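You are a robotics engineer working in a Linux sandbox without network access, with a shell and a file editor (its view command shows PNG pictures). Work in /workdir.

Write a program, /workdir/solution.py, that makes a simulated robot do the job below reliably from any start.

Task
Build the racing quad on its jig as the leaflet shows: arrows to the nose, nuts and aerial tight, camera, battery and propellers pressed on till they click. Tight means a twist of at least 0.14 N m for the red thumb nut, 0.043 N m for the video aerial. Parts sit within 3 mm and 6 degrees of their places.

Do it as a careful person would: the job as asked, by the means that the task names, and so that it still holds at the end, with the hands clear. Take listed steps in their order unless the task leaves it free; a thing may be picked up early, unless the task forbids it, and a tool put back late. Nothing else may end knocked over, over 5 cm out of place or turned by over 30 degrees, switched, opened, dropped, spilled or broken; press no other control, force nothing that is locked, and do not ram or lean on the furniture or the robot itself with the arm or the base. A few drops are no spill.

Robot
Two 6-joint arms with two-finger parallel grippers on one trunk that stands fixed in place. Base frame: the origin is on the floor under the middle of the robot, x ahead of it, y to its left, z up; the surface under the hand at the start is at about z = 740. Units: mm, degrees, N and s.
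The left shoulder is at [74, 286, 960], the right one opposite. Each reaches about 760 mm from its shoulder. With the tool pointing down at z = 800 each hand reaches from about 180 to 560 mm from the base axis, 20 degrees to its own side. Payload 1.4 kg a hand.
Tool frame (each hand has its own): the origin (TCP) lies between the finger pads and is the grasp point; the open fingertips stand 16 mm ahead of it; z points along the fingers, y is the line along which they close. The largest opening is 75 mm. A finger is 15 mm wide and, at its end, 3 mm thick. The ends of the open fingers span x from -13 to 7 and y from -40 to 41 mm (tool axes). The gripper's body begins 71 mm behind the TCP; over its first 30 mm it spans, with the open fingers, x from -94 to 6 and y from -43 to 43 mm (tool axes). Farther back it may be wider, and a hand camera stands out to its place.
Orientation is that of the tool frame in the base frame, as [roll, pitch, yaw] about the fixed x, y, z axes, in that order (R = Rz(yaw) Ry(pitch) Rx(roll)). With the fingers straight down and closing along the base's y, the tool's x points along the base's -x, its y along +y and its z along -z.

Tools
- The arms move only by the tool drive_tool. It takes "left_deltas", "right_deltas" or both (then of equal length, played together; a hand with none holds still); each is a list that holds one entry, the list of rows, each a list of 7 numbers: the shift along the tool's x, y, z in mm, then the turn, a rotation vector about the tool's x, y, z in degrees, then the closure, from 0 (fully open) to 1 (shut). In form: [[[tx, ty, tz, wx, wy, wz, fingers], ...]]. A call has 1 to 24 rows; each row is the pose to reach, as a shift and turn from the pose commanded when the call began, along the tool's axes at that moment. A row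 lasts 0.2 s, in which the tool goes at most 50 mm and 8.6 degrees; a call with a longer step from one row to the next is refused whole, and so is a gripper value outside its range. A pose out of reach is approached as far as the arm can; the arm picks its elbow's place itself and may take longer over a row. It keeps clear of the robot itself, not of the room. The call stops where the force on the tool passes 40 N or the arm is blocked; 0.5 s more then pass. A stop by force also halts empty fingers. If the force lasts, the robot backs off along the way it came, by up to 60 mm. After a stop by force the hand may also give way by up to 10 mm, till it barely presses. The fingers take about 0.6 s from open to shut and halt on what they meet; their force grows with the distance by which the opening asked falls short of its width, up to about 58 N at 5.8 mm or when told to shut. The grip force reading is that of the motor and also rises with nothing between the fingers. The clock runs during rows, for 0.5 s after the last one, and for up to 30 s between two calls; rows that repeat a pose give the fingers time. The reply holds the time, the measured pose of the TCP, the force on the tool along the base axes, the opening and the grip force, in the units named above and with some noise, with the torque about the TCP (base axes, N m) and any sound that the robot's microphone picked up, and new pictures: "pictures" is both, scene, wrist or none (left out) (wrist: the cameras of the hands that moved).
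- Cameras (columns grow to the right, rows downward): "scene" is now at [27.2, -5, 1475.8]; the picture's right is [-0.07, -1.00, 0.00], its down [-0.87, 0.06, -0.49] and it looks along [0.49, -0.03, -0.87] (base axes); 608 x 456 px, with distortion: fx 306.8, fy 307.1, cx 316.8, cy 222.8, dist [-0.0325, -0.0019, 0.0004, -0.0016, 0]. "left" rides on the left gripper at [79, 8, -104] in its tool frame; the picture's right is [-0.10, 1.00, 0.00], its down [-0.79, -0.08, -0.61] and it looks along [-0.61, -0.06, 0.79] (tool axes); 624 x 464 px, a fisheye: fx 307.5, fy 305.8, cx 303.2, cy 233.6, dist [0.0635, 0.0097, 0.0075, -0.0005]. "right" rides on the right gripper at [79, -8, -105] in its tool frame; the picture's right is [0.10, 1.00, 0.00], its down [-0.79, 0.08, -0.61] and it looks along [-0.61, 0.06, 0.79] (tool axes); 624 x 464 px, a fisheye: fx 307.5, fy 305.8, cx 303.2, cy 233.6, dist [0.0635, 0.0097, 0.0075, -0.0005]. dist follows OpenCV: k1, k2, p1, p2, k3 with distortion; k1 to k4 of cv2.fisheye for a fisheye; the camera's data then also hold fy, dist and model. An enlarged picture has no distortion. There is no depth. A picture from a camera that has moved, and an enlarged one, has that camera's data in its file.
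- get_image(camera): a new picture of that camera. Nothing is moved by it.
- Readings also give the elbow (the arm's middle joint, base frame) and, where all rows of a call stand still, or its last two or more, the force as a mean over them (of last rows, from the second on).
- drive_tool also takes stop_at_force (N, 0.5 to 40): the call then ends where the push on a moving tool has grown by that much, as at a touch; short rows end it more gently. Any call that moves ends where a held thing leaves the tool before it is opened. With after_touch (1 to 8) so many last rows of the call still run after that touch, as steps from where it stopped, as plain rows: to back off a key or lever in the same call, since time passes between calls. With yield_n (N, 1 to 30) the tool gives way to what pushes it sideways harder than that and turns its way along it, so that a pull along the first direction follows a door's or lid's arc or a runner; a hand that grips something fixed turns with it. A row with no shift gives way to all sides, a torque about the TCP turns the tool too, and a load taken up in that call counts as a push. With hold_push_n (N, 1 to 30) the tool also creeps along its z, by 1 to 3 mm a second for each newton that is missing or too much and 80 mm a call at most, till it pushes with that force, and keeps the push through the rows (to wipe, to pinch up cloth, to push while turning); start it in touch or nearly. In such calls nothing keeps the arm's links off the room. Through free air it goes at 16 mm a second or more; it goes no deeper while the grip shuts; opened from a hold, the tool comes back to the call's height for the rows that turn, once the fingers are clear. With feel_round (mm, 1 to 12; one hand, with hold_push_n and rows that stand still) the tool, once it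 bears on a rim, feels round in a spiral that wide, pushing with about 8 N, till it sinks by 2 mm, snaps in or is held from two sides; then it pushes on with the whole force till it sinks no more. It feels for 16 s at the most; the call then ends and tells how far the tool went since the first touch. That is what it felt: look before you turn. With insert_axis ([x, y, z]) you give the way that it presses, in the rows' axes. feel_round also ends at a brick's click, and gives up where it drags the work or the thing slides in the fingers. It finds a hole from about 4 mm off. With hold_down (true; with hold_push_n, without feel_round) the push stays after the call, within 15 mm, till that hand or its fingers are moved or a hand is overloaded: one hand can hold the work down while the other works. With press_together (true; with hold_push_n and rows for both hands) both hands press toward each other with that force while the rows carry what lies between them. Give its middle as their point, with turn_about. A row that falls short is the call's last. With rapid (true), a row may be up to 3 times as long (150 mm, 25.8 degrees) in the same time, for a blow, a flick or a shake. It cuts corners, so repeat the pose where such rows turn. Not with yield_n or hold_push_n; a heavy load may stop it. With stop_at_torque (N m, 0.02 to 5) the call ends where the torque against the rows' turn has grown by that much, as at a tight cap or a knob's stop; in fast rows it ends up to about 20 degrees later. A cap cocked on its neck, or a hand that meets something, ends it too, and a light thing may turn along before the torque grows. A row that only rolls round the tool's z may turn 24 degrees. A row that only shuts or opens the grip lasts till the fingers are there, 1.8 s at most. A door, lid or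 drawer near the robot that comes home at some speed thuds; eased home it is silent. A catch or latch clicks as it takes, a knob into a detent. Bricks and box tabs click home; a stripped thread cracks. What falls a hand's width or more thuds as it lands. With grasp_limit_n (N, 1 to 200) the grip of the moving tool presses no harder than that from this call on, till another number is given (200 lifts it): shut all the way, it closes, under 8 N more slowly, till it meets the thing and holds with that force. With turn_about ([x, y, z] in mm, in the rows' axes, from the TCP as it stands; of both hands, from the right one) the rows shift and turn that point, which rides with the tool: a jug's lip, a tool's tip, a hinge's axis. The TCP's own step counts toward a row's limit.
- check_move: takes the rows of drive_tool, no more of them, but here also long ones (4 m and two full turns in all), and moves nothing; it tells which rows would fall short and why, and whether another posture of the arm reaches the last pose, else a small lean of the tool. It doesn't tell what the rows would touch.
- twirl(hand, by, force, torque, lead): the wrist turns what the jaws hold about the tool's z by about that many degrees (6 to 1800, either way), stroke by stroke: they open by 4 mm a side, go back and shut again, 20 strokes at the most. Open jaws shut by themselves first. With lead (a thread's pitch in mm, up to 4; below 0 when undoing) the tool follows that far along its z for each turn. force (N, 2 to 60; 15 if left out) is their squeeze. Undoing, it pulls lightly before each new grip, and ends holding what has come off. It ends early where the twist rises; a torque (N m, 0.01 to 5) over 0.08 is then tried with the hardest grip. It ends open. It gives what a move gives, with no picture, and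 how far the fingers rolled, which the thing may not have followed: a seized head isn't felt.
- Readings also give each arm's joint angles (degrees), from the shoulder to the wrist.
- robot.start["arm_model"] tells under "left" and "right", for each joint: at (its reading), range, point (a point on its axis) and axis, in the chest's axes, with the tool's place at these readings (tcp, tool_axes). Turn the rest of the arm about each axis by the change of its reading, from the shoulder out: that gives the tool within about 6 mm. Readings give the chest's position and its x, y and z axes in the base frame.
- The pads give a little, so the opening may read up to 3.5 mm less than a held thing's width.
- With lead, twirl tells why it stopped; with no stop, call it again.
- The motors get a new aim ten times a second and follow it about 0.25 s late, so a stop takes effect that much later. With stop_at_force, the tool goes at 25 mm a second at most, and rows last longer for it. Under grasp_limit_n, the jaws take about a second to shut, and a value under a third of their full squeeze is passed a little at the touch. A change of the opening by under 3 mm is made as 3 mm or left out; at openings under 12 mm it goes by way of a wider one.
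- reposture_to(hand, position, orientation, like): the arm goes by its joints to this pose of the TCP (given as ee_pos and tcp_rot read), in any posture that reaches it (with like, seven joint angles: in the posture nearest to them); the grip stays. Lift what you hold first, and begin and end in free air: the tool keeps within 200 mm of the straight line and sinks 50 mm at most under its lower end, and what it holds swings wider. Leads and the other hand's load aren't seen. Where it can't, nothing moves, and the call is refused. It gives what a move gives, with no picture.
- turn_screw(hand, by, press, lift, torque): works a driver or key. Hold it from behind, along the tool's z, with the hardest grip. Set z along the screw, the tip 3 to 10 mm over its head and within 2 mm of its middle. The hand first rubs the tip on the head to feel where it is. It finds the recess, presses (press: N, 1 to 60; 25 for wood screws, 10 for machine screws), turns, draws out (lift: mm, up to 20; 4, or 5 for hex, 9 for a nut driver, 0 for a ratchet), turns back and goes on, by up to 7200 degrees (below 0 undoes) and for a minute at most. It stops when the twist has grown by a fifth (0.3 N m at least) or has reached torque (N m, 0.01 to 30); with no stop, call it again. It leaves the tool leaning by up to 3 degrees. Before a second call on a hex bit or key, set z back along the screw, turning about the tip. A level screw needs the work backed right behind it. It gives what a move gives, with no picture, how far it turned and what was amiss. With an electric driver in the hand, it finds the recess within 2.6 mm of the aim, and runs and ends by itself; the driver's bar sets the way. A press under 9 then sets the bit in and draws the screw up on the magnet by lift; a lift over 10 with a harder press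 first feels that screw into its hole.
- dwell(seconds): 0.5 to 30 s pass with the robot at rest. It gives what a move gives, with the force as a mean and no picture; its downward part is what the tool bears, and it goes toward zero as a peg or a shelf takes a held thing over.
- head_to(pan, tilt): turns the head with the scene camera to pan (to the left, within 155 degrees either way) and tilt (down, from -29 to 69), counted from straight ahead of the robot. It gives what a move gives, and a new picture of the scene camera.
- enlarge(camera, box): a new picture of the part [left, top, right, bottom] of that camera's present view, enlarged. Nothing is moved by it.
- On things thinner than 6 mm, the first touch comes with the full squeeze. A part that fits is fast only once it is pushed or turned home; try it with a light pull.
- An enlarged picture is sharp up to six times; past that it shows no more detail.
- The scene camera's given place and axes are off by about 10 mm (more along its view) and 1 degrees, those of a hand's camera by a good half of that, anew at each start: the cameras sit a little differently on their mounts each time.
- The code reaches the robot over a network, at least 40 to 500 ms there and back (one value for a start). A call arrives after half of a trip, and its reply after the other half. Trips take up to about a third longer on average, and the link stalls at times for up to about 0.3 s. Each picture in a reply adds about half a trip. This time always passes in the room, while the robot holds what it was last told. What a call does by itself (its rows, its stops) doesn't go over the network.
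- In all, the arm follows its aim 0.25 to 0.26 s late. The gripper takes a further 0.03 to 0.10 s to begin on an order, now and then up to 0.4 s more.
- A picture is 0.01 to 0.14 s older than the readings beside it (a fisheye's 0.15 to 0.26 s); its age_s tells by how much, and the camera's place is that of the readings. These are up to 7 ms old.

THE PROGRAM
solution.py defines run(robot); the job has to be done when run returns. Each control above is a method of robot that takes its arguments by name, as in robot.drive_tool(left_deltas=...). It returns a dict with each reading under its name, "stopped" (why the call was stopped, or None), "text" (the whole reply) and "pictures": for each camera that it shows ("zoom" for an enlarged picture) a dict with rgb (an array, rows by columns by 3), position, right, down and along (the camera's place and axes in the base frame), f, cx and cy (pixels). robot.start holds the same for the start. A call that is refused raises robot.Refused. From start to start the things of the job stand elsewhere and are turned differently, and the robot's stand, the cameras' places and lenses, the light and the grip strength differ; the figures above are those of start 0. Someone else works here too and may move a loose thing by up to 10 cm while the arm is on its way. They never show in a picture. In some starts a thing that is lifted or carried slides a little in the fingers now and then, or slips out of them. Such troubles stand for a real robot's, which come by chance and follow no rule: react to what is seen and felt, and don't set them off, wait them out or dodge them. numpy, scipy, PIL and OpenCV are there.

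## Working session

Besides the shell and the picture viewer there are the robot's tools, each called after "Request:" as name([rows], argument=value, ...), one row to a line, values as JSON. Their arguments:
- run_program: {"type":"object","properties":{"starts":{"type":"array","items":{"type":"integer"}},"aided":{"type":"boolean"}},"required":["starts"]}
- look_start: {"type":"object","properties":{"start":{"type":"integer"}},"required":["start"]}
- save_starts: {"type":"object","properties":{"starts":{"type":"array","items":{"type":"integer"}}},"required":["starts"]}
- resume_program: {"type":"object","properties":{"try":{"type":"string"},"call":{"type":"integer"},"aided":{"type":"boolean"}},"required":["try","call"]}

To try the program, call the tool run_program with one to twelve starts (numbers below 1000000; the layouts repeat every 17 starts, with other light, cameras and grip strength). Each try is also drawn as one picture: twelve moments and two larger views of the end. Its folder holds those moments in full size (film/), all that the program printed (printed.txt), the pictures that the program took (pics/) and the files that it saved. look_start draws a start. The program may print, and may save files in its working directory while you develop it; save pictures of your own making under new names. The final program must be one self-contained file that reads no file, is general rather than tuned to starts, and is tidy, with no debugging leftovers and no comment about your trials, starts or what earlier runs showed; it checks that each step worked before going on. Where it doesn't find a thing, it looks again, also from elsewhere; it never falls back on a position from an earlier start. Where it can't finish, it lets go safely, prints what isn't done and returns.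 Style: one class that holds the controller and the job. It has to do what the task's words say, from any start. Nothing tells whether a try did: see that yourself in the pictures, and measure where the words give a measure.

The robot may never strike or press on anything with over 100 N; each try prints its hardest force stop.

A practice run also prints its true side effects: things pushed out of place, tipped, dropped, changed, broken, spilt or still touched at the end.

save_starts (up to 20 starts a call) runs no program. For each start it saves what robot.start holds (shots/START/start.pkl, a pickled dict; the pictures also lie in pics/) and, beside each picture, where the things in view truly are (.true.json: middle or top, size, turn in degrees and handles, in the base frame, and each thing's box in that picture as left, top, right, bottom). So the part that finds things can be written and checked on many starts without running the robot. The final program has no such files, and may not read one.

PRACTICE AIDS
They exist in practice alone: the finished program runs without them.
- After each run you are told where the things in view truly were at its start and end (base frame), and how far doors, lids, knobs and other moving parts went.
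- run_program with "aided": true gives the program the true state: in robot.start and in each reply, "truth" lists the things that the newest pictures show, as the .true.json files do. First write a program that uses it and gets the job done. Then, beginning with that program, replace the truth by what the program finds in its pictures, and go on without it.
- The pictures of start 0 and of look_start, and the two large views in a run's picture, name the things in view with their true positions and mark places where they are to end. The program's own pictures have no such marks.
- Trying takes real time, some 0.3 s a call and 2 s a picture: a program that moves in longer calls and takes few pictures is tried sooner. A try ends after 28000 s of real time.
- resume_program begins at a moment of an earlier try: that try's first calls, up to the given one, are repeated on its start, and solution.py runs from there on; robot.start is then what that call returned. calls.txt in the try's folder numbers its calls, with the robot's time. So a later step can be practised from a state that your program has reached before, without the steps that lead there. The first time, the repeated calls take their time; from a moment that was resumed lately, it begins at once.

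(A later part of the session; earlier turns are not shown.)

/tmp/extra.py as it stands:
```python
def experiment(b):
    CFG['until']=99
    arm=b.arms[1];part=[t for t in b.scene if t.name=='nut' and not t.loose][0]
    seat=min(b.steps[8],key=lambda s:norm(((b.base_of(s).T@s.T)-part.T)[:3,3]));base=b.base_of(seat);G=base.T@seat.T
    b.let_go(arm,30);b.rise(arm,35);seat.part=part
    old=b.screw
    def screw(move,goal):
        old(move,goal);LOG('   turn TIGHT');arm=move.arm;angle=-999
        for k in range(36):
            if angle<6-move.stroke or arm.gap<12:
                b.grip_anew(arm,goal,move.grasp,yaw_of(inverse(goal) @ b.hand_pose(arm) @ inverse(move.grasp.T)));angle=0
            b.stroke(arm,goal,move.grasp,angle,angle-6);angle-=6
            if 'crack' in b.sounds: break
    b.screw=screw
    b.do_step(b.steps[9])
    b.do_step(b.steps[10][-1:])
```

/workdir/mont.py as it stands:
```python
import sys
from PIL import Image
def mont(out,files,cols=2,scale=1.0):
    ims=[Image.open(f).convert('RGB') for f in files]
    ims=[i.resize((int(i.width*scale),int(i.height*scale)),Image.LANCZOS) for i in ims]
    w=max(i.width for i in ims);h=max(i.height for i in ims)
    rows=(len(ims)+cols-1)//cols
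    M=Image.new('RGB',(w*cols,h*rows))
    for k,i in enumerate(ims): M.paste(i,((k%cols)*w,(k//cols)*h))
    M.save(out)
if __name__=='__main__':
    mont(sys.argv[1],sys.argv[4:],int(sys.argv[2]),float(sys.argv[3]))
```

```bash
cd /workdir; sed -n 205,505p src/h_builder.py
```

```text
            self.recognise(view)
        else:
            self.find_fixtures(view)
        wanted = self.lacking(seats) if self.moves else []
        for part in self.find_parts(view, KINDS, False):
            if part.name in wanted and (part.merit < 1.5 or self.over_jig(part.T[:3, 3])):
                self.forget(part)
        view.labels = labels
        for name in self.lacking(seats):
            take_explained(view, self.scene)
            self.mask_leaflet(view)
            for low, high, _ in blobs(view, KINDS[name].colour, self.forms[name])[:3]:
                ray = sight_lines(view, [(low + high) / 2])
                self.leads.append(view.T[:3, 3] + ray[0] * (trace(self.scene, view.T[:3, 3], ray)[0] - 10))

    def mask_leaflet(self, view):
        view.labels[cv2.dilate(inside(view, carry(self.leaflet.T, self.leaflet.form.edges[:, :3] * (1, 1.06, 1))), np.ones((3, 3))) > 0] = TAKEN

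    def find_parts(self, view, names, fallen, hints=()):
        """Adds the parts of these kinds that the view shows and the scene lacks, and gives them.
        They may stand in the rack or on a free seat."""
        self.mask_leaflet(view)
        step = next(step for step in self.steps if any(seat.part is None for seat in step))
        hints = [*hints] + [("sleeve", rack.T @ pose((x, 0, 6))) for rack in self.scene if rack.name == "rack" for x in (-55, 0, 55)]
        hints += [(seat.name, raised(self.place_of(seat), RESTS[seat.fastening])) for seat in step if seat.part is None and self.moves]
        known = len(self.scene)
        take_stock(view, self.forms, self.scene, names, hints, fallen)
        for thing in self.scene[known:]:
            best_twin(view, thing, self.scene)
            settle(thing, grounded(view, thing), level_spread(thing.T, 3, *((2.5, 2.5) if thing.leaning else (0.15, 0.15)), 2.5))
            thing.loose, thing.sure = True, fallen or not KINDS[thing.name].attitudes or (not self.moves and tilt_of(thing.T) < 30)
        return self.scene[known:]

    # ------------------------------------------------------------ looking with a hand

    def zoom(self, arm, points):
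        """A view from the hand's camera that takes in these points."""
        local = carry(inverse(true_camera(arm, arm.read, arm.errors)), points)
        angles = np.arctan2(norm(local[:, :2]), local[:, 2])[:, None]
        centre = np.array([arm.lens["cx"], arm.lens["cy"]])
        uv = (centre + arm.lens["f"] * angles * (1 + 0.06 * angles ** 2) * unit(local[:, :2])).clip((70, 0), (550, 460))
        half = np.clip((uv.max(0) - uv.min(0)).max() / 2 + 15, 100, 225)
        middle = np.clip((uv.max(0) + uv.min(0)) / 2, half, (620 - half, 460 - half))
        picture = self.enlarged(arm.side, middle - half, middle + half)
        arm.read = camera_pose(picture) @ inverse(arm.given_mount)
        view = make_view(picture, *expect_camera(arm, arm.read))
        view.riders = [(body("hand", hand_shape(arm.gap), None), inverse(arm.mount))]
        return view

    def find_fingers(self, arm):
        """Measures where the hand's camera sits, from the fingers in its picture."""
        hand = body("hand", hand_shape(arm.gap), self.hand_pose(arm))
        view = self.zoom(arm, carry(hand.T, hand.form.edges[:, :3]))
        hand.T, view.riders, tried = view.T @ inverse(arm.mount), [], []
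        for depth in (0, -5, 5, -10, 10):
            view.T = view.prior @ pose((0, 0, depth))
            view.spread = spread_of(5, 8, 0.6, 0.6)
            lock_on(view, [hand], [], 39)
            fit([view], [hand], [], 14)
            tried.append((hand.score, inverse(hand.T) @ view.T))
        score, mount = max(tried, key=lambda trial: trial[0])
        if score < 0.5:
            raise Trouble(f"the {arm.side} fingers were not made out")
        arm.mount = mount

    def look(self, arm, points, target=None):
        """Fits the camera, the things in view and the part in the hand to a new picture around the points."""
        view = self.zoom(arm, points)
        others = [thing for thing in self.scene if thing is not arm.held]
        for thing in others:
            thing.T, thing.score, thing.sought = thing.prior, 0.0, 0
        if arm.held:
            self.fit_held(arm, view, others)
        things = [thing for thing in others if in_frame(view, pixels(view, carry(thing.T, thing.form.edges[::20, :3]))).any()]
        distance = norm(np.mean(points, 0) - view.T[:3, 3])
        doubt = np.sqrt(np.trace(view.spread[:3, :3]) + np.radians(distance) ** 2 * np.trace(view.spread[3:, 3:]))
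        view.placed = find_bearings(view, things, int(np.clip((1.5 * doubt + 3) * view.f / distance, 16, 120)))
        if not view.placed:
            return view
        learn_errors(arm, view)
        if target and target.score < 0.55:
            found = seek(view, target, others, target.spread + level_spread(target.T, 3, 0.3, 0.3, 3), 10)
            if found.score > target.score + 0.04:
                target.T, target.score, target.doubt = found.T, found.score, found.doubt
        for thing in things:
            if thing.loose and thing.score > (SEEN if thing is target else 0.55):
                settle(thing, grounded(view, thing), thing.doubt + level_spread(thing.T, 0.6, 0.1, 0.1, 0.6))
            elif thing.score < SEEN or thing.loose:
                thing.T = thing.prior
        return view

    def fit_held(self, arm, view, others):
        """Measures how the part sits in the fingers, where it may have slid."""
        part, hand = arm.held, view.T @ inverse(arm.mount)
        settle(part, hand @ arm.first_grip, None)
        found = seek(view, part, others, spread_within(arm.first_grip, (0.7, 0.3, 0.7, 0.7, 1.5, 0.7)), 1)
        sliding = spread_within(arm.first_grip, (2.5, 0.4, 2.5, 1, 6, 1)) + spread_of(0, 0, 0, 8 * ("propeller" in part.name))
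        slid = seek(view, part, others, sliding, 3 if found.score > 0.6 else 12)
        if slid.score > max(found.score + 0.06, SEEN) and slid.sought >= FEW:
            found, arm.first_grip = slid, inverse(hand) @ slid.T
        part.T, part.score, part.sought, arm.grip = found.T, found.score, found.sought, inverse(hand) @ found.T
        view.riders.append((part, inverse(arm.mount) @ arm.grip))

    def calibrate(self, arm):
        """Learns the arm's errors from some looks at the jig."""
        self.park(arm)
        self.find_fingers(arm)
        self.take_turn(arm)
        middle = self.jig.T[:3, 3]
        out = unit((middle - shoulder_of(arm.side)) * (1, 1, 0))
        bearing = np.degrees(np.arctan2(out[1], out[0]))
        for height, roll in (170, 0), (130, 45 * SIDES[arm.side]):
            place = middle + height * UP - max(30, norm((middle - shoulder_of(arm.side))[:2]) - 440) * out
            self.travel(arm, pose(place, turn("z", bearing + roll) @ DOWN @ turn("y", -10)))
            if not self.look(arm, carry(self.jig.T, 1.3 * self.jig.form.corners)).placed:
                raise Trouble(f"the {arm.side} hand's camera did not make out the jig")
        arm.calibrated = True

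    def spot(self, arm, point, names, hints=()):
        """Seeks parts of these kinds in a wide picture around a point."""
        view = self.look(arm, point + 100 * np.c_[CORNERS, np.zeros(4)])
        view.spread = None
        label_colours(view, table_tone(view), 0.88 * self.table + 0.12 * self.jig.T[:3, 3])
        take_explained(view, self.scene)
        for thing in [rider for rider, _ in view.riders] + [thing for thing in self.scene if thing.loose and thing.name in names]:
            take_pixels(view, thing)
        self.find_parts(view, names, True, hints)

    def search(self, seats):
        """Goes over the table with the hands' cameras till the parts for these seats are found."""
        low, high = self.table.min(0), self.table.max(0)
        grid = [np.array([x, y, TABLE_Z]) for x in (low[0] + 120, low[0] + 290) for y in np.arange(low[1] + 100, high[1], 180)]
        grid.sort(key=lambda point: norm(point - self.last_seen))
        likely = self.leads + [self.last_seen * (1, 1, 0) + (TABLE_Z + 15) * UP]
        for point, roll in [(p, roll) for roll in (0, 70, -70) for p in likely] + [(p, 0) for p in grid]:
            arm, tool = vantage(map_space(self.scene, self.walls), self.arms, point, roll + 25 * np.sin(self.surveys))
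            if arm and on_table(self.table, point, -30):
                self.take_turn(arm)
                self.travel(arm, tool, OPEN)
                self.spot(arm, point, self.lacking(seats))
                if not self.lacking(seats):
                    return
        raise Trouble(f"a {self.lacking(seats)[0]} was not found")

    # ------------------------------------------------------------ taking a part and laying it down

    @staticmethod
    def surroundings(T, form, margin):
        """Points around a part, for a picture to take in."""
        return (carry(T, form.corners)[:, None] + margin * np.c_[CORNERS, np.zeros(4)]).reshape(-1, 3)

    def forget(self, part):
        self.scene, self.last_seen = [thing for thing in self.scene if thing is not part], part.T[:3, 3]

    def approach(self, arm, part, tool, opening):
        """Brings the hand over a pose at the part, and makes sure of the part from there."""
        self.take_turn(arm)
        self.travel(arm, raised(tool, HOVER + 20), opening)
        self.hover(arm, raised(tool, HOVER))
        view = self.look(arm, self.surroundings(part.T, part.form, 45), part)
        if part.score < (SEEN if part.sure else 0.55):
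            self.forget(part)
            self.spot(arm, self.last_seen, [part.name], [(part.name, part.T)] * int(part.score > SEEN))
            raise Trouble(f"the {part.name} does not lie as expected")
        if best_twin(view, part, self.scene):
            raise Trouble(f"the {part.name} lies another way round")

    def take(self, move):
        """Closes the fingers on the part as planned."""
        arm, part, grasp = move.arm, move.part, move.grasp
        relative, planned = inverse(part.T) @ move.start @ grasp.T, carry(part.T, part.form.middle)
        self.approach(arm, part, part.T @ relative, move.opening)
        if norm(carry(part.T, part.form.middle) - planned) > 15 or tilt_of(part.T @ relative @ inverse(move.start @ grasp.T)) > 8:
            raise Trouble(f"the {part.name} has moved")
        for _ in range(4):
            trailed = self.descend(arm, part.T @ relative, HOVER)
            arm.aim = shifted(arm.aim, np.clip(trailed, -2, 2))
            self.look(arm, self.surroundings(part.T, part.form, 10), part)
            miss = inverse(part.T @ relative) @ self.hand_pose(arm)
            if part.score < SEEN or norm(miss[:3, 3] * (1, 0.7, 1)) < 1.6:
                break
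        if part.score < SEEN or norm(miss[:3, 3]) > 3.5:
            raise Trouble(f"the fingers did not get round the {part.name}")
        self.set_opening(arm, 0, grasp_limit_n=SQUEEZE)
        miss = inverse(part.T @ relative) @ self.hand_pose(arm)
        if not (arm.gap > 2 if grasp.rough else -4.5 < arm.gap - grasp.width < 2):
            self.set_opening(arm, move.opening)
            self.forget(part)
            raise Trouble(f"the {part.name} was not grasped")
        arm.held, arm.width = part, arm.gap
        arm.grip = arm.first_grip = pose_of(step_of(inverse(miss)) * (1, 0, 1, 0, 1, 0)) @ inverse(grasp.T)

    def lift(self, arm):
        """Raises the hand till what it holds is clear of the pins and studs."""
        place = self.held_pose(arm)[:3, 3] if arm.held else self.hand_pose(arm)[:3, 3]
        self.rise(arm, max(HOVER, TABLE_Z + 90 - place[2]) if self.over_jig(place) else HOVER)

    def over_jig(self, point):
        return self.jig and np.abs(carry(inverse(self.jig.T), point)[:2]).max() < 100

    def drag(self, move):
        """Draws the part over the table with the fingertips on its top."""
        arm, part = move.arm, move.part
        middle = carry(part.T, part.form.middle)
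        self.approach(arm, part, move.tool, 0)
        tool = shifted(move.tool, carry(part.T, part.form.middle) - middle)
        self.descend(arm, tool, HOVER, BEARING)
        tool = raised(tool, -BEARING - TRAILING[2])
        self.forget(part)
        self.drive_freely(arm, list(command_for(arm, np.array(line(tool, shifted(tool, move.shift + 8 * unit(move.shift)), 6)))))
        self.lift(arm)

    def held_pose(self, arm):
        return self.hand_pose(arm) @ arm.grip

    def line_up(self, arm, goal, height, margin=12):
        """Holds the part that high over its goal, which is a function as it follows the looks."""
        part = arm.held
        self.travel(arm, raised(goal() @ inverse(arm.grip), height + 25))
        for tolerance in (3, 3, 4, 6):
            self.hover(arm, raised(goal() @ inverse(arm.grip), height))
            view = self.look(arm, np.vstack([self.surroundings(raised(goal(), h), part.form, margin) for h in (height, 0)]))
            miss = step_of(inverse(raised(goal(), height)) @ self.held_pose(arm))
            if norm(miss[:3]) < tolerance and norm(miss[3:]) < tolerance - 1:
                return view.placed and (part.score > 0.15 or part.sought < FEW)
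        return False

    def check_room(self, arm, goal):
        """Makes sure that the hand can take the part to its goal, as the part now sits in the fingers."""
        space, tool = map_space([thing for thing in self.scene if thing is not arm.held], self.walls), goal @ inverse(arm.grip)
        if hand_room(space, raised(tool, 1.5)[None], arm.gap).min() < -1 or joint_room(posture_for(arm, tool)) < 0:
            raise Trouble(f"the {arm.held.name} has slid too far in the fingers")

    def let_go(self, arm, opening):
        arm.held = None
        self.set_opening(arm, opening)

    def lay_down(self, move):
        """Puts the part on the table."""
        arm, part = move.arm, move.part
        if move.grasp.rough:
            self.travel(arm, raised(move.goal @ inverse(arm.grip), 30))
        elif self.line_up(arm, lambda: move.goal, 12, 150):
            self.check_room(arm, move.goal)
        self.descend(arm, raised(move.goal @ inverse(arm.grip), -1), 24)
        place = shifted(move.goal, (self.held_pose(arm) - move.goal)[:3, 3] * (1, 1, 0))
        self.let_go(arm, move.release)
        settle(part, place, level_spread(place, 2, 0.15, 0.15, 3))
        part.sure = True
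        if move.grasp.rough or part.score < SEEN:
            self.forget(part)
        self.lift(arm)

    # ------------------------------------------------------------ seating a part

    def miss_of(self, arm, goal):
        """Looks where the held part is, from its goal."""
        if not self.look(arm, self.surroundings(self.held_pose(arm), arm.held.form, 15)).placed:
            raise Trouble("the hand's camera did not find its bearings")
        return (self.held_pose(arm) - goal())[:3, 3]

    def landings(self, arm, goal, seat, height):
        """Lowers the part again and again, and yields its height whenever it has got onto its guides.
        The pictures may mislead by a bias, most of it along the line of sight; each miss rules some biases out."""
        if np.isfinite(height):
            yield height
        self.lift(arm)
        self.fit_held(arm, self.zoom(arm, self.surroundings(self.held_pose(arm), arm.held.form, 15)), self.scene)
        if not self.line_up(arm, goal, seat.entry + 7):
            raise Trouble(f"the {seat.name} could not be lined up")
        sight = unit((self.held_pose(arm) - true_camera(arm, arm.read, arm.errors))[:3, 3])
        draws = np.random.default_rng(self.moves).normal(size=(600, 4))
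        biases = 0.6 * draws[:, :3] + 1.6 * draws[:, 3:] * sight
        odds, heights, allowance = np.ones(len(biases)), [], np.zeros(3)
        lead = -0.3 * seat.lean * goal()[:3, 0]
        for _ in range(12):
            self.check_room(arm, goal())
            trailed = self.descend(arm, shifted(goal(), lead + allowance + (seat.entry + 1) * UP) @ inverse(arm.grip), 24, beyond=11)
            miss = self.miss_of(arm, goal) - lead
            if self.clicked() or (miss[2] < seat.entry - 3 and norm(miss[:2]) < 3.5):
                yield miss[2]
                self.rise(arm, seat.entry)
            else:
                heights.append(miss[2] - seat.entry)
            odds *= np.where(norm((miss - biases)[:, :2]) < 0.9, 0.15, 1)
            weights = odds * (0.2 + np.exp(-0.5 * (np.median(heights or 0) - biases[:, 2]) ** 2))
            likeliest = biases[np.argmax((norm(biases[:, None, :2] - biases[:, :2]) < 0.9) @ weights)]
            allowance = (likeliest - trailed.clip(-3, 3)) * (1, 1, 0)
        raise Trouble(f"the {seat.name} did not go on")

    def push_home(self, arm, goal, seat, height):
        """Wiggles the part down its guides, and gives the height at which it comes to rest."""
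        for depth in (7, 11, 15):
            heights = np.linspace(max(height - 9, 2 - depth), -depth, max(6, int(height / 3)))
            sways = np.linspace(4, 2, len(heights)) * 1j ** np.arange(len(heights))
            tool = goal() @ inverse(arm.grip)
            rows = self.around(arm, shifted(tool, seat.lean * goal()[:3, 0]), np.c_[sways.real, sways.imag, heights])
            self.drive_freely(arm, line(arm.aim, rows[0], 25) + rows[1:] + self.around(arm, tool, [(0, 0, -depth)]))
            height = self.miss_of(arm, goal)[2]
            if height < RESTS[seat.fastening] + 1.5:
                break
```

```bash
cd /workdir; cd runs/035_start36; python ../../mont.py /tmp/m.jpg 3 0.8 ov655.jpg ov667.jpg ov669.jpg ov671.jpg ov673.jpg ov692.jpg
```

```text
(no output)
```

View /tmp/m.jpg

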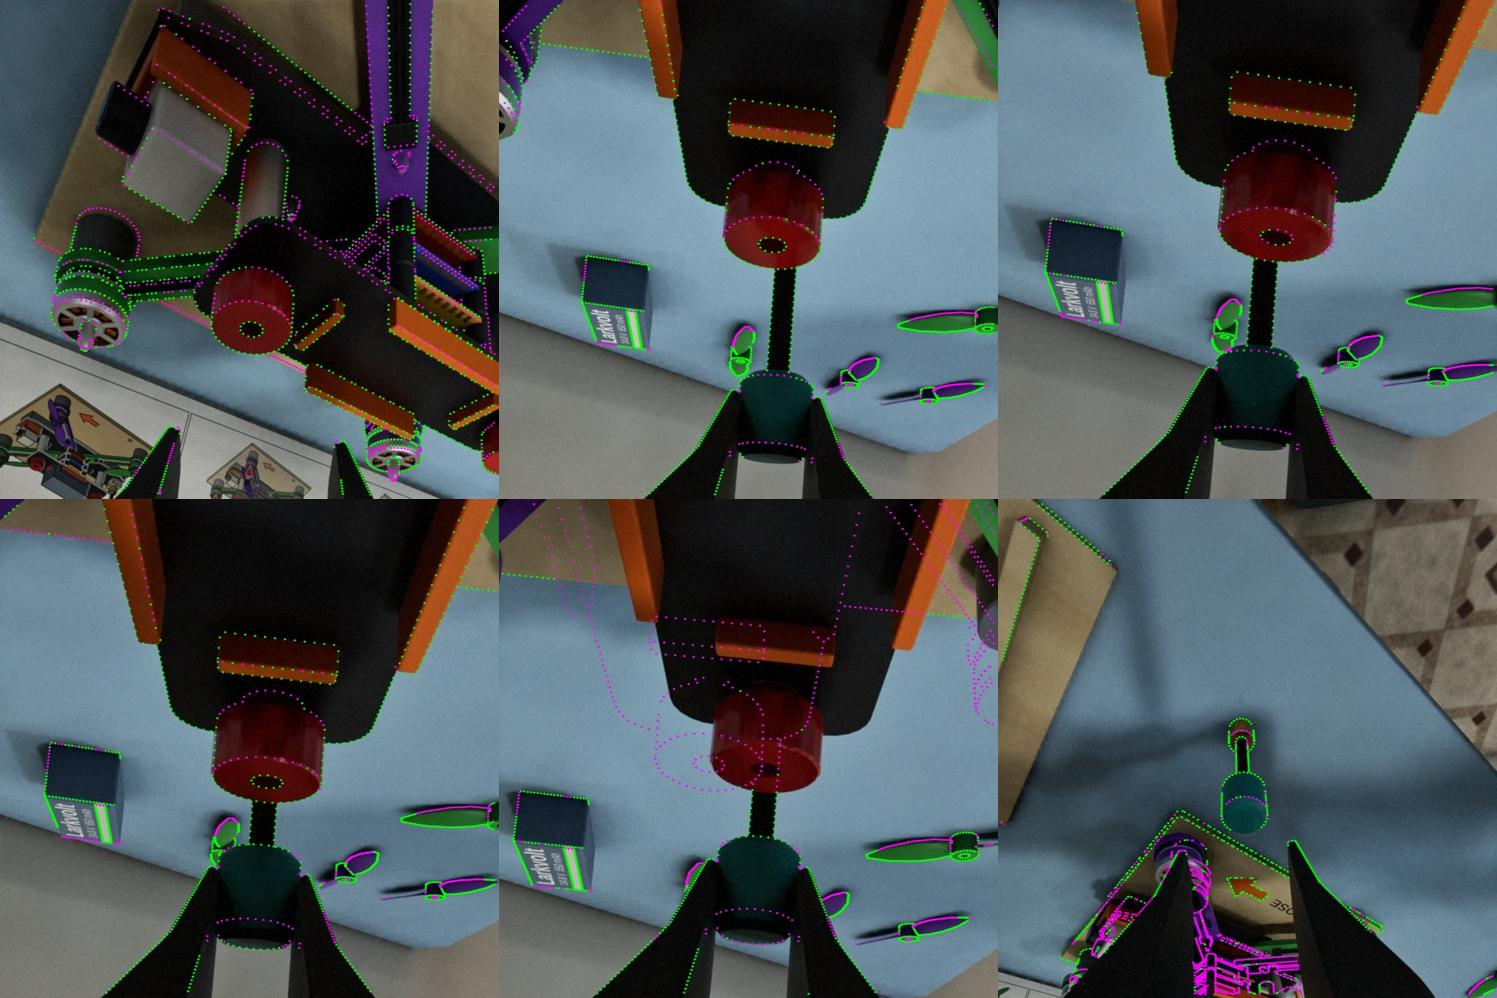

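```bash
cd /workdir; grep -c leant runs/035_*/printed.txt; for s in 30 31 32; do echo == $s; grep -n -E "^MOVE|pick |MOTOR|STRAIGHT|TROUBLE|seated" runs/035_start$s/log.txt | awk '/propeller/{f=1} f' | cut -c1-170; done; cat dev/hook.py | head -150
```

```text
runs/035_start30/printed.txt:0
runs/035_start31/printed.txt:0
runs/035_start32/printed.txt:0
runs/035_start36/printed.txt:0
== 30
1165: pick purple propeller left cost 7.0 final w 14 at [-5.  1. 19.] pitch 32 32 open 30.0 30.0 stroke 0.0 from [340. 339. 740.] to [559.  84. 785.]
1195: STRAIGHTEN
1208: seated True [ 0.  -0.1  1.1  0.1  0.8  3.1]
1209:MOVE 24 done 16 call 874
1212: MOTOR [ 0.1 -0.4  0.6 -0.1  0.   0.1] change -0.4
1213: pick green propeller left cost 18.4 final w 14 at [-6. -3. 17.] pitch 46 46 open 23.0 30.0 stroke 0.0 from [589. 337. 740.] to [411.  86. 785.]
1248:TROUBLE the green propeller did not click
1253:MOVE 25 done 16 call 911
1258: MOTOR [ 0.1  0.1 -0.1 -0.  -0.1 -3.2] change -3.4
1259: pick green propeller left cost 0.0 final w 14 at [-2.  0. 18.] pitch 0 0 open 30.0 30.0 stroke 0.0 from [409.  84. 787.] to [413.  87. 785.]
1279:TROUBLE the green propeller did not click
1284:MOVE 26 done 16 call 939
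1289: MOTOR [ 0.1  0.2 -0.1  0.  -0.1 -0.6] change -1.1
1290: pick green propeller left cost 0.0 final w 14 at [ 2. -0. 18.] pitch 0 0 open 30.0 30.0 stroke 0.0 from [409.  84. 787.] to [411.  85. 785.]
1308: STRAIGHTEN
1320: seated True [0. 0. 0. 0. 0. 0.]
1321:MOVE 27 done 17 call 962
1322: pick green propeller left cost 1.5 drag [416.5 373.7 739.9] [-21.   36.4   0. ]
1333:MOVE 28 done 17 call 979
1336: MOTOR [-0.1 -0.1  0.9  0.1 -0.  -2.1] change -1.8
1337: pick purple propeller left cost 12.1 final w 14 at [-5. -1. 19.] pitch 22 22 open 23.0 30.0 stroke 0.0 from [436. 385. 740.] to [408. -62. 785.]
1366:TROUBLE the purple propeller could not be lined up
1377:MOVE 29 done 17 call 1019
1380: MOTOR [-0.  -0.1  0.9  0.1 -0.1 -2. ] change 0.1
1381: pick purple propeller right cost 6.0 final w 14 at [ 2. -0. 18.] pitch 0 0 open 30.0 30.0 stroke 0.0 from [318. -59. 740.] to [409. -62. 785.]
1407: STRAIGHTEN
1416: seated True [ 0.   0.1  1.9 -0.1  1.   0.7]
1417:MOVE 30 done 18 call 1044
1420: MOTOR [ 0.4  0.4  0.5  0.2 -0.3 -1.3] change -0.4
1421: pick green propeller left cost 19.6 final w 14 at [ 6.  2. 18.] pitch 40 40 open 30.0 30.0 stroke 0.0 from [409. 411. 740.] to [557. -65. 785.]
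1458: STRAIGHTEN
1471: seated True [0. 0. 0. 0. 0. 0.]
1472:MOVE 31 done 19 call 1080
1473: pick battery left cost 3.8 final w 59.8 at [ 0.  5. 29.] pitch 21 22 open 75.0 68.8 stroke 0.0 from [318. 106. 740.] to [484.  11. 809.]
1521:TROUBLE the battery did not click
1526:MOVE 32 done 19 call 1124
1527: pick battery right cost 2.9 final w 31 at [-5.  0. 29.] pitch 22 22 open 47.0 47.0 stroke 0.0 from [484.  11. 812.] to [484.  11. 809.]
1566: seated True [-0.2  0.2 -0.4  0.8 -0.8  0.3]
== 31
1109: pick purple propeller right cost 6.1 final w 14 at [-6.  0. 19.] pitch 32 32 open 30.0 26.0 stroke 0.0 from [283. 212. 740.] to [517. -32. 785.]
1144: STRAIGHTEN
1150: seated True [ 0.1  0.   0.8 -0.2 -0.5  0.3]
1151:MOVE 23 done 16 call 825
1154: MOTOR [ 0.   0.2  0.1  0.1 -0.4 -2. ] change -2.6
1155: pick green propeller left cost 6.2 final w 14 at [-3.  0. 19.] pitch 12 12 open 30.0 30.0 stroke 0.0 from [327. 280. 740.] to [373. -31. 786.]
1186: STRAIGHTEN
1199: seated True [-0.  -0.1  1.8 -0.7 -0.7  1.3]
1200:MOVE 24 done 17 call 857
1201: pick green propeller left cost 15.3 stop w 14 at [ 2.  0. 19.] pitch -22 -22 open 30.0 30.0 stroke 0.0 from [483. 245. 740.] to [311.  93. 740.]
1223:MOVE 25 done 17 call 873
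1227: MOTOR [-0.4 -0.3 -0.5 -0.1 -0.3 -0.3] change -0.1
1228: pick green propeller right cost 0.3 final w 14 at [-3.  0. 19.] pitch 12 12 open 30.0 30.0 stroke 0.0 from [310.  94. 740.] to [ 518. -182.  785.]
1255: STRAIGHTEN
1268: seated True [ 0.   0.2  0.9  0.5 -0.5 -1.6]
1269:MOVE 26 done 18 call 903
1270: pick purple propeller left cost 14.0 stop w 14 at [-2.  0. 18.] pitch 0 0 open 30.0 30.0 stroke 0.0 from [364. 271. 740.] to [311.  93. 740.]
1292:MOVE 27 done 18 call 919
1295: MOTOR [ 0.7  0.8  0.4 -0.3 -0.1 -2.7] change -3.2
1296: pick purple propeller right cost 0.0 final w 14 at [-2.  0. 18.] pitch 0 0 open 30.0 30.0 stroke 0.0 from [310.  92. 740.] to [ 367. -179.  785.]
1323: STRAIGHTEN
1329: seated True [ 0.1 -0.   1.4  0.3 -0.6  0.4]
1330:MOVE 28 done 19 call 943
1331: pick battery left cost 17.0 stop w 59.8 at [-0. -5. 29.] pitch 22 22 open 75.0 68.8 stroke 0.0 from [549. 120. 740.] to [311.  78. 740.]
1357:MOVE 29 done 19 call 962
1358: pick battery right cost 0.3 final w 31 at [-4.  0. 28.] pitch 12 12 open 47.0 47.0 stroke 0.0 from [309.  78. 740.] to [ 445. -108.  809.]
1390: seated True [ 0.   0.1  0.   0.9 -1.1 -0.3]
== 32
1120: pick purple propeller left cost 0.7 final w 14 at [-3.  0. 19.] pitch 12 12 open 30.0 30.0 stroke 0.0 from [463. 501. 740.] to [564. 216. 786.]
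1149: STRAIGHTEN
1155: seated True [ 0.1 -0.1  1.  -0.5  0.  -0.5]
1156:MOVE 24 done 16 call 822
1159: MOTOR [-0.1  0.6  0.6 -0.1  0.2  0.1] change 0.1
1160: pick green propeller left cost 3.4 final w 14 at [-5.  0. 19.] pitch 22 22 open 30.0 30.0 stroke 0.0 from [419. 527. 740.] to [563.  68. 785.]
1191: STRAIGHTEN
1197: seated True [ 0.1  0.1  0.9  0.7 -0.2 -0.8]
1198:MOVE 25 done 17 call 849
1201: MOTOR [-0.4  0.  -0.5 -0.1 -0.3 -0.2] change -0.4
1202: pick purple propeller left cost 0.0 final w 14 at [-2.  0. 18.] pitch 0 0 open 30.0 30.0 stroke 0.0 from [383. 544. 740.] to [416.  69. 784.]
1233: STRAIGHTEN
1239: seated True [ 0.1 -0.1  1.2 -0.2 -0.6  0.2]
1240:MOVE 26 done 18 call 876
1241: pick green propeller left cost 6.8 drag [592.8 486.6 739.8] [-53.6 -45.    0. ]
1252:MOVE 27 done 18 call 893
1253: pick green propeller left cost 6.3 drag [589.8 480.3 740. ] [-53.6 -45.    0. ]
1264:MOVE 28 done 18 call 910
1267: MOTOR [ 0.5 -0.2  0.3  0.1 -0.2 -2.3] change -2.4
1268: pick green propeller left cost 0.1 final w 14 at [-2.  0. 18.] pitch 0 0 open 30.0 30.0 stroke 0.0 from [535. 440. 740.] to [418. 220. 785.]
1301: STRAIGHTEN
1307: seated True [ 0.1 -0.   1.1 -0.4 -0.1  1.3]
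1308:MOVE 29 done 19 call 938
1309: pick battery left cost 0.0 final w 31 at [ 3. -0. 28.] pitch 0 0 open 47.0 47.0 stroke 0.0 from [347. 141. 740.] to [489. 143. 809.]
1341: seated True [0.  0.1 0.5 0.2 1.2 0.1]


# ======== development harness
import pickle, json, os, time, traceback, io, sys
np.set_printoptions(precision=1, suppress=True, linewidth=220)
CFG = json.load(open('/workdir/dev/cfg.json'))
DEBUG = 0
def LOG(*a): print(*a, file=open('log.txt', 'a'))
class _P(pickle.Pickler):
    def persistent_id(self, o): return self.ids.get(id(o))
class _U(pickle.Unpickler):
    def persistent_load(self, k): return self.objs[k]
def _objs(b):
    d = {'f:' + n: f for n, f in b.forms.items()}; d.update(forms=b.forms, grasps=b.grasps, robot=b.robot); return d
def save_state(b, f, extra=None):
    p = _P(open(f, 'wb')); p.ids = {id(o): k for k, o in _objs(b).items()}; p.dump(({k: v for k, v in b.__dict__.items() if not callable(v)}, extra))
def load_state(b, f):
    u = _U(open(f, 'rb')); u.objs = _objs(b); d, extra = u.load(); b.__dict__.update(d)
    for st in b.steps:
        for s in st: s.__dict__.setdefault('begun', False); s.swings = 'propeller' in s.name
    for t in b.scene: t.__dict__.setdefault('sure', True)
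    for r in [*b.scene, *b.arms]:
        for k, v in vars(r).items():
            if getattr(v, 'shape', 0) == (4, 4): setattr(r, k, pose(v[:3, 3], Rotation.from_matrix(v[:3, :3]).as_matrix()))
    return extra
class Spy:
    def __init__(s, robot, n=0): s.r, s.n, s.start, s.Refused = robot, n, robot.start, robot.Refused
    def __getattr__(s, name):
        def f(**k):
            r = getattr(s.r, name)(**k); s.n += 1; s.last = r
            if name not in ('enlarge', 'head_to', 'check_move', 'get_image'):
                h = k.get('hand') or ('left' if 'left_deltas' in k else 'right' if 'right_deltas' in k else 'left')
                rows = k.get(h + '_deltas', [[]])[0]
                odd = [l for l in r['text'].split('\n') if not l.startswith(('left', 'right', 'time', 'chest', 'head'))]
                LOG(f'  {s.n} {name[:5]} {h[0]} n{len(rows)}', ' '.join(f'{a[:9]}={b}' for a, b in k.items() if 'deltas' not in a and a not in ('hand', 'insert_axis')), np.array(r[h + '_ee_pos']),
                    'F', np.array(r[h + '_wrist_force']).round(0), *(('T', np.array(r[h + '_ft_torque']) * 100) if CFG.get('torque') else ()), 'o', r[h + '_opening'], 'g', r[h + '_grasp_force'], r['stopped'] or '', ' '.join(odd))
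            return r
        return f
def overlay(view, things, scene):
    im = np.clip(view.rgb, 0, 255).astype(np.uint8).copy()
    for t in things:
        s = visible_edges(view, t, scene, 300)
        if len(s.points) < 4: continue
        find_edges(s, 3); ok = (s.match > .25) & (np.abs(misses(s)[0]) < 1.5)
        for p, o in zip(pixels(view, carry(t.T, s.points)), ok): cv2.circle(im, (int(p[0] * 16), int(p[1] * 16)), 12, (0, 255, 0) if o else (255, 0, 255), -1, cv2.LINE_AA, 4)
    return im
def short(n): return ''.join(w[:2] for w in n.split())
class Dev(QuadBuilder):
    def enlarged(self, camera, low, high):
        p = super().enlarged(camera, low, high); self._pic = p; return p
    def look(self, arm, points, *a, **k):
        n = self.robot.n + 1; t0 = time.process_time(); grip = arm.grip; first = arm.first_grip; self._pic = None; self.__dict__.pop('_view', None)
        save_state(self, f'look{n}.pkl', (arm.side, points, a, k))
        try: return super().look(arm, points, *a, **k)
        finally:
            view = self.__dict__.pop('_view', None); self._pic = None
            if view is not None:
                others = [t for t in self.scene if t is not arm.held]
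                e = inverse(view.prior) @ view.T; tip = step_of(arm.mount @ e @ inverse(arm.mount)); tip[:3] = (view.T @ inverse(arm.mount))[:3, :3] @ tip[:3]
                shown = [t for t in self.scene if len(visible_edges(view, t, others, 30).points) > 3]
                LOG(f'  {n} LOOK f{view.f:.0f} {time.process_time() - t0:.1f}s tip', tip, ' '.join(f'{short(t.name)}{100 * t.score:.0f}' for t in shown if t.sought > 15),
                    *(('grip', step_of(arm.grip @ inverse(grip)), 'SLID' * (arm.first_grip is not first)) if arm.held else ()))
                cv2.imwrite(f'ov{n}.jpg', overlay(view, shown + [view.riders[0][0]], others)[..., ::-1])
    def zoom(self, arm, points):
        self._view = super().zoom(arm, points); return self._view
    def find_fingers(self, arm):
        super().find_fingers(arm); self.__dict__.pop('_view', None); LOG('mount', arm.side, step_of(arm.mount @ inverse(arm.given_mount)), step_of(inverse(arm.given_mount) @ arm.mount))
    def do_move(self, seats):
        k = self.moves; done = sum(s.part is not None for st in self.steps for s in st)
        self._pic = None; save_state(self, f'state{k}.pkl', self.robot.n); LOG(f'MOVE {k} done {done} call {self.robot.n}')
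        if done >= CFG.get('until', 99): raise SystemExit
        try: super().do_move(seats)
        except Trouble as e: LOG('TROUBLE', e); raise
    def take(self, move, *a, **k):
        T = move.grasp.T; P = lambda T: round(np.degrees(np.arctan2(-T[2, 0], -T[2, 2])))
        LOG(' pick', move.part.name, move.arm.side, 'cost %.1f' % move.cost, 'final' if move.final else 'stop', 'w', move.grasp.width, 'at', T[:3, 3].round(), 'pitch', P(move.start @ T), P(move.goal @ T), 'open', move.opening, move.release, 'stroke', getattr(move, 'stroke', 'ROUGH'), 'from', move.start[:3, 3].round(), 'to', move.goal[:3, 3].round())
        return super().take(move, *a, **k)
    def drag(self, move):
        LOG(' pick', move.part.name, move.arm.side, 'cost %.1f' % move.cost, 'drag', move.part.T[:3, 3], move.shift); super().drag(move)
    def push_home(self, *a):
        LOG(' ON'); return super().push_home(*a)
    def find_motor(self, seat):
        r = super().find_motor(seat); LOG(' MOTOR', step_of(inverse(self.place_of(seat.base)) @ self.base_of(seat).T), 'change %.1f' % yaw_of(r)); return r
    def straighten(self, arm, seat):
        LOG(' STRAIGHTEN'); super().straighten(arm, seat)
    def fit_held(self, arm, view, others):
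        first = arm.first_grip; super().fit_held(arm, view, others)
        if others is self.scene: LOG('   HELD', '%.2f' % arm.held.score, arm.held.sought, step_of(inverse(first) @ arm.grip), 'SLID' * (arm.first_grip is not first)); self.__dict__.pop('_view', None)
    def press(self, arm, force):
        LOG(' PRESS', force); return super().press(arm, force)
    def check_seated(self, arm, part, goal, seat):
        try: super().check_seated(arm, part, goal, seat)
        finally: LOG(' seated', not part.loose, step_of(inverse(goal()) @ part.T))
    def find_parts(self, view, names, fallen, *a):
        t0 = time.process_time(); new = super().find_parts(view, names, fallen, *a)
        LOG('SPOT' if fallen else 'FOUND', self.robot.n, ' '.join(f'{short(t.name)}{carry(t.T, t.form.middle).round().astype(int)}' + ('t%.0f' % tilt_of(t.T)) * bool(tilt_of(t.T) > 1) + f' s{t.score:.2f} m{t.merit:.2f}' for t in new if self.moves or tilt_of(t.T) > 1), 'n', len(self.scene), '%.0fs' % (time.process_time() - t0))
        if fallen: cv2.imwrite(f'sp{self.robot.n}.jpg', overlay(view, new, self.scene)[..., ::-1])
        return new
    def spot(self, arm, point, names, *a):
        save_state(self, f'spot{self.robot.n + 1}.pkl', (arm.side, point, (names, *a), {})); super().spot(arm, point, names, *a)
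    def survey(self, seats):
        super().survey(seats)
        if self.leads: LOG('LEADS', *[p.round() for p in self.leads])
    def prepare(self, seats):
        self._pic = None; save_state(self, f'prep{self.robot.n}.pkl', self.robot.n)
        try: super().prepare(seats)
        except Trouble as e: LOG('TROUBLE in prepare', e); raise
    def stroke(self, arm, goal, hold, start, end, *a, **k):
        m = (self.hand_pose(arm) - goal @ flat(0, 0, 0, start) @ hold)[:3, 3]
        stopped, lag = super().stroke(arm, goal, hold, start, end, *a, **k)
        LOG(f"   turn {start:.0f} {yaw_of(inverse(goal) @ self.hand_pose(arm) @ inverse(hold)):.0f} lag {step_of(arm.read @ inverse(arm.aim))[5]:.1f} Tz {self.robot.last[arm.side + '_ft_torque'][2]} o {arm.gap}", m if start == 0 else '', 'STOP' * bool(stopped))
        return stopped, lag
    def miss_of(self, arm, goal):
        r = super().miss_of(arm, goal); LOG(' at', step_of(inverse(goal()) @ self.held_pose(arm))); return r
    def descend(self, arm, T, height, beyond=0):
        r = super().descend(arm, T, height, beyond); H = self.hand_pose(arm); out = unit((T[:3, 3] - shoulder_of(arm.side)) * (1, 1, 0))
        if not beyond: LOG('   miss', np.array([out, SIDES[arm.side] * np.cross(out, UP), UP]) @ (H - T)[:3, 3], step_of(H @ inverse(T))[3:], 'r%.0f' % norm((T[:3, 3] - shoulder_of(arm.side))[:2]))
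        return r
    def recognise(self, view):
        old = list(self.scene); super().recognise(view)
        LOG('SURVEY', self.robot.n, 'gone', [short(t.name) for t in old if not any(t is x for x in self.scene)])
    def get_ready(self): self.prepare(self.steps[0])
exec(open('/workdir/dev/extra.py').read())
def run(robot):
    resumed = robot.start.get('time', 0) > 0 or 'arm_model' not in robot.start
    if resumed:
        start = pickle.load(open(f"/workdir/runs/{CFG['try']}/start.pkl", 'rb'))
        spy = Spy(robot); spy.start = start; b = Dev(spy); spy.n = load_state(b, f"/workdir/runs/{CFG['try']}/{CFG['state']}.pkl")
        if CFG['state'].startswith('look'): spy.n = int(CFG['state'][4:]) - 1
    else:
        start = robot.start; b = Dev(Spy(robot))
    pickle.dump(start, open('start.pkl', 'wb'))
    try: (experiment if 'experiment' in globals() else Dev.run)(b)
    except SystemExit: pass
    except Trouble as e: LOG('END', e)
    except Exception: LOG(traceback.format_exc()); print(traceback.format_exc()[-120:])
```

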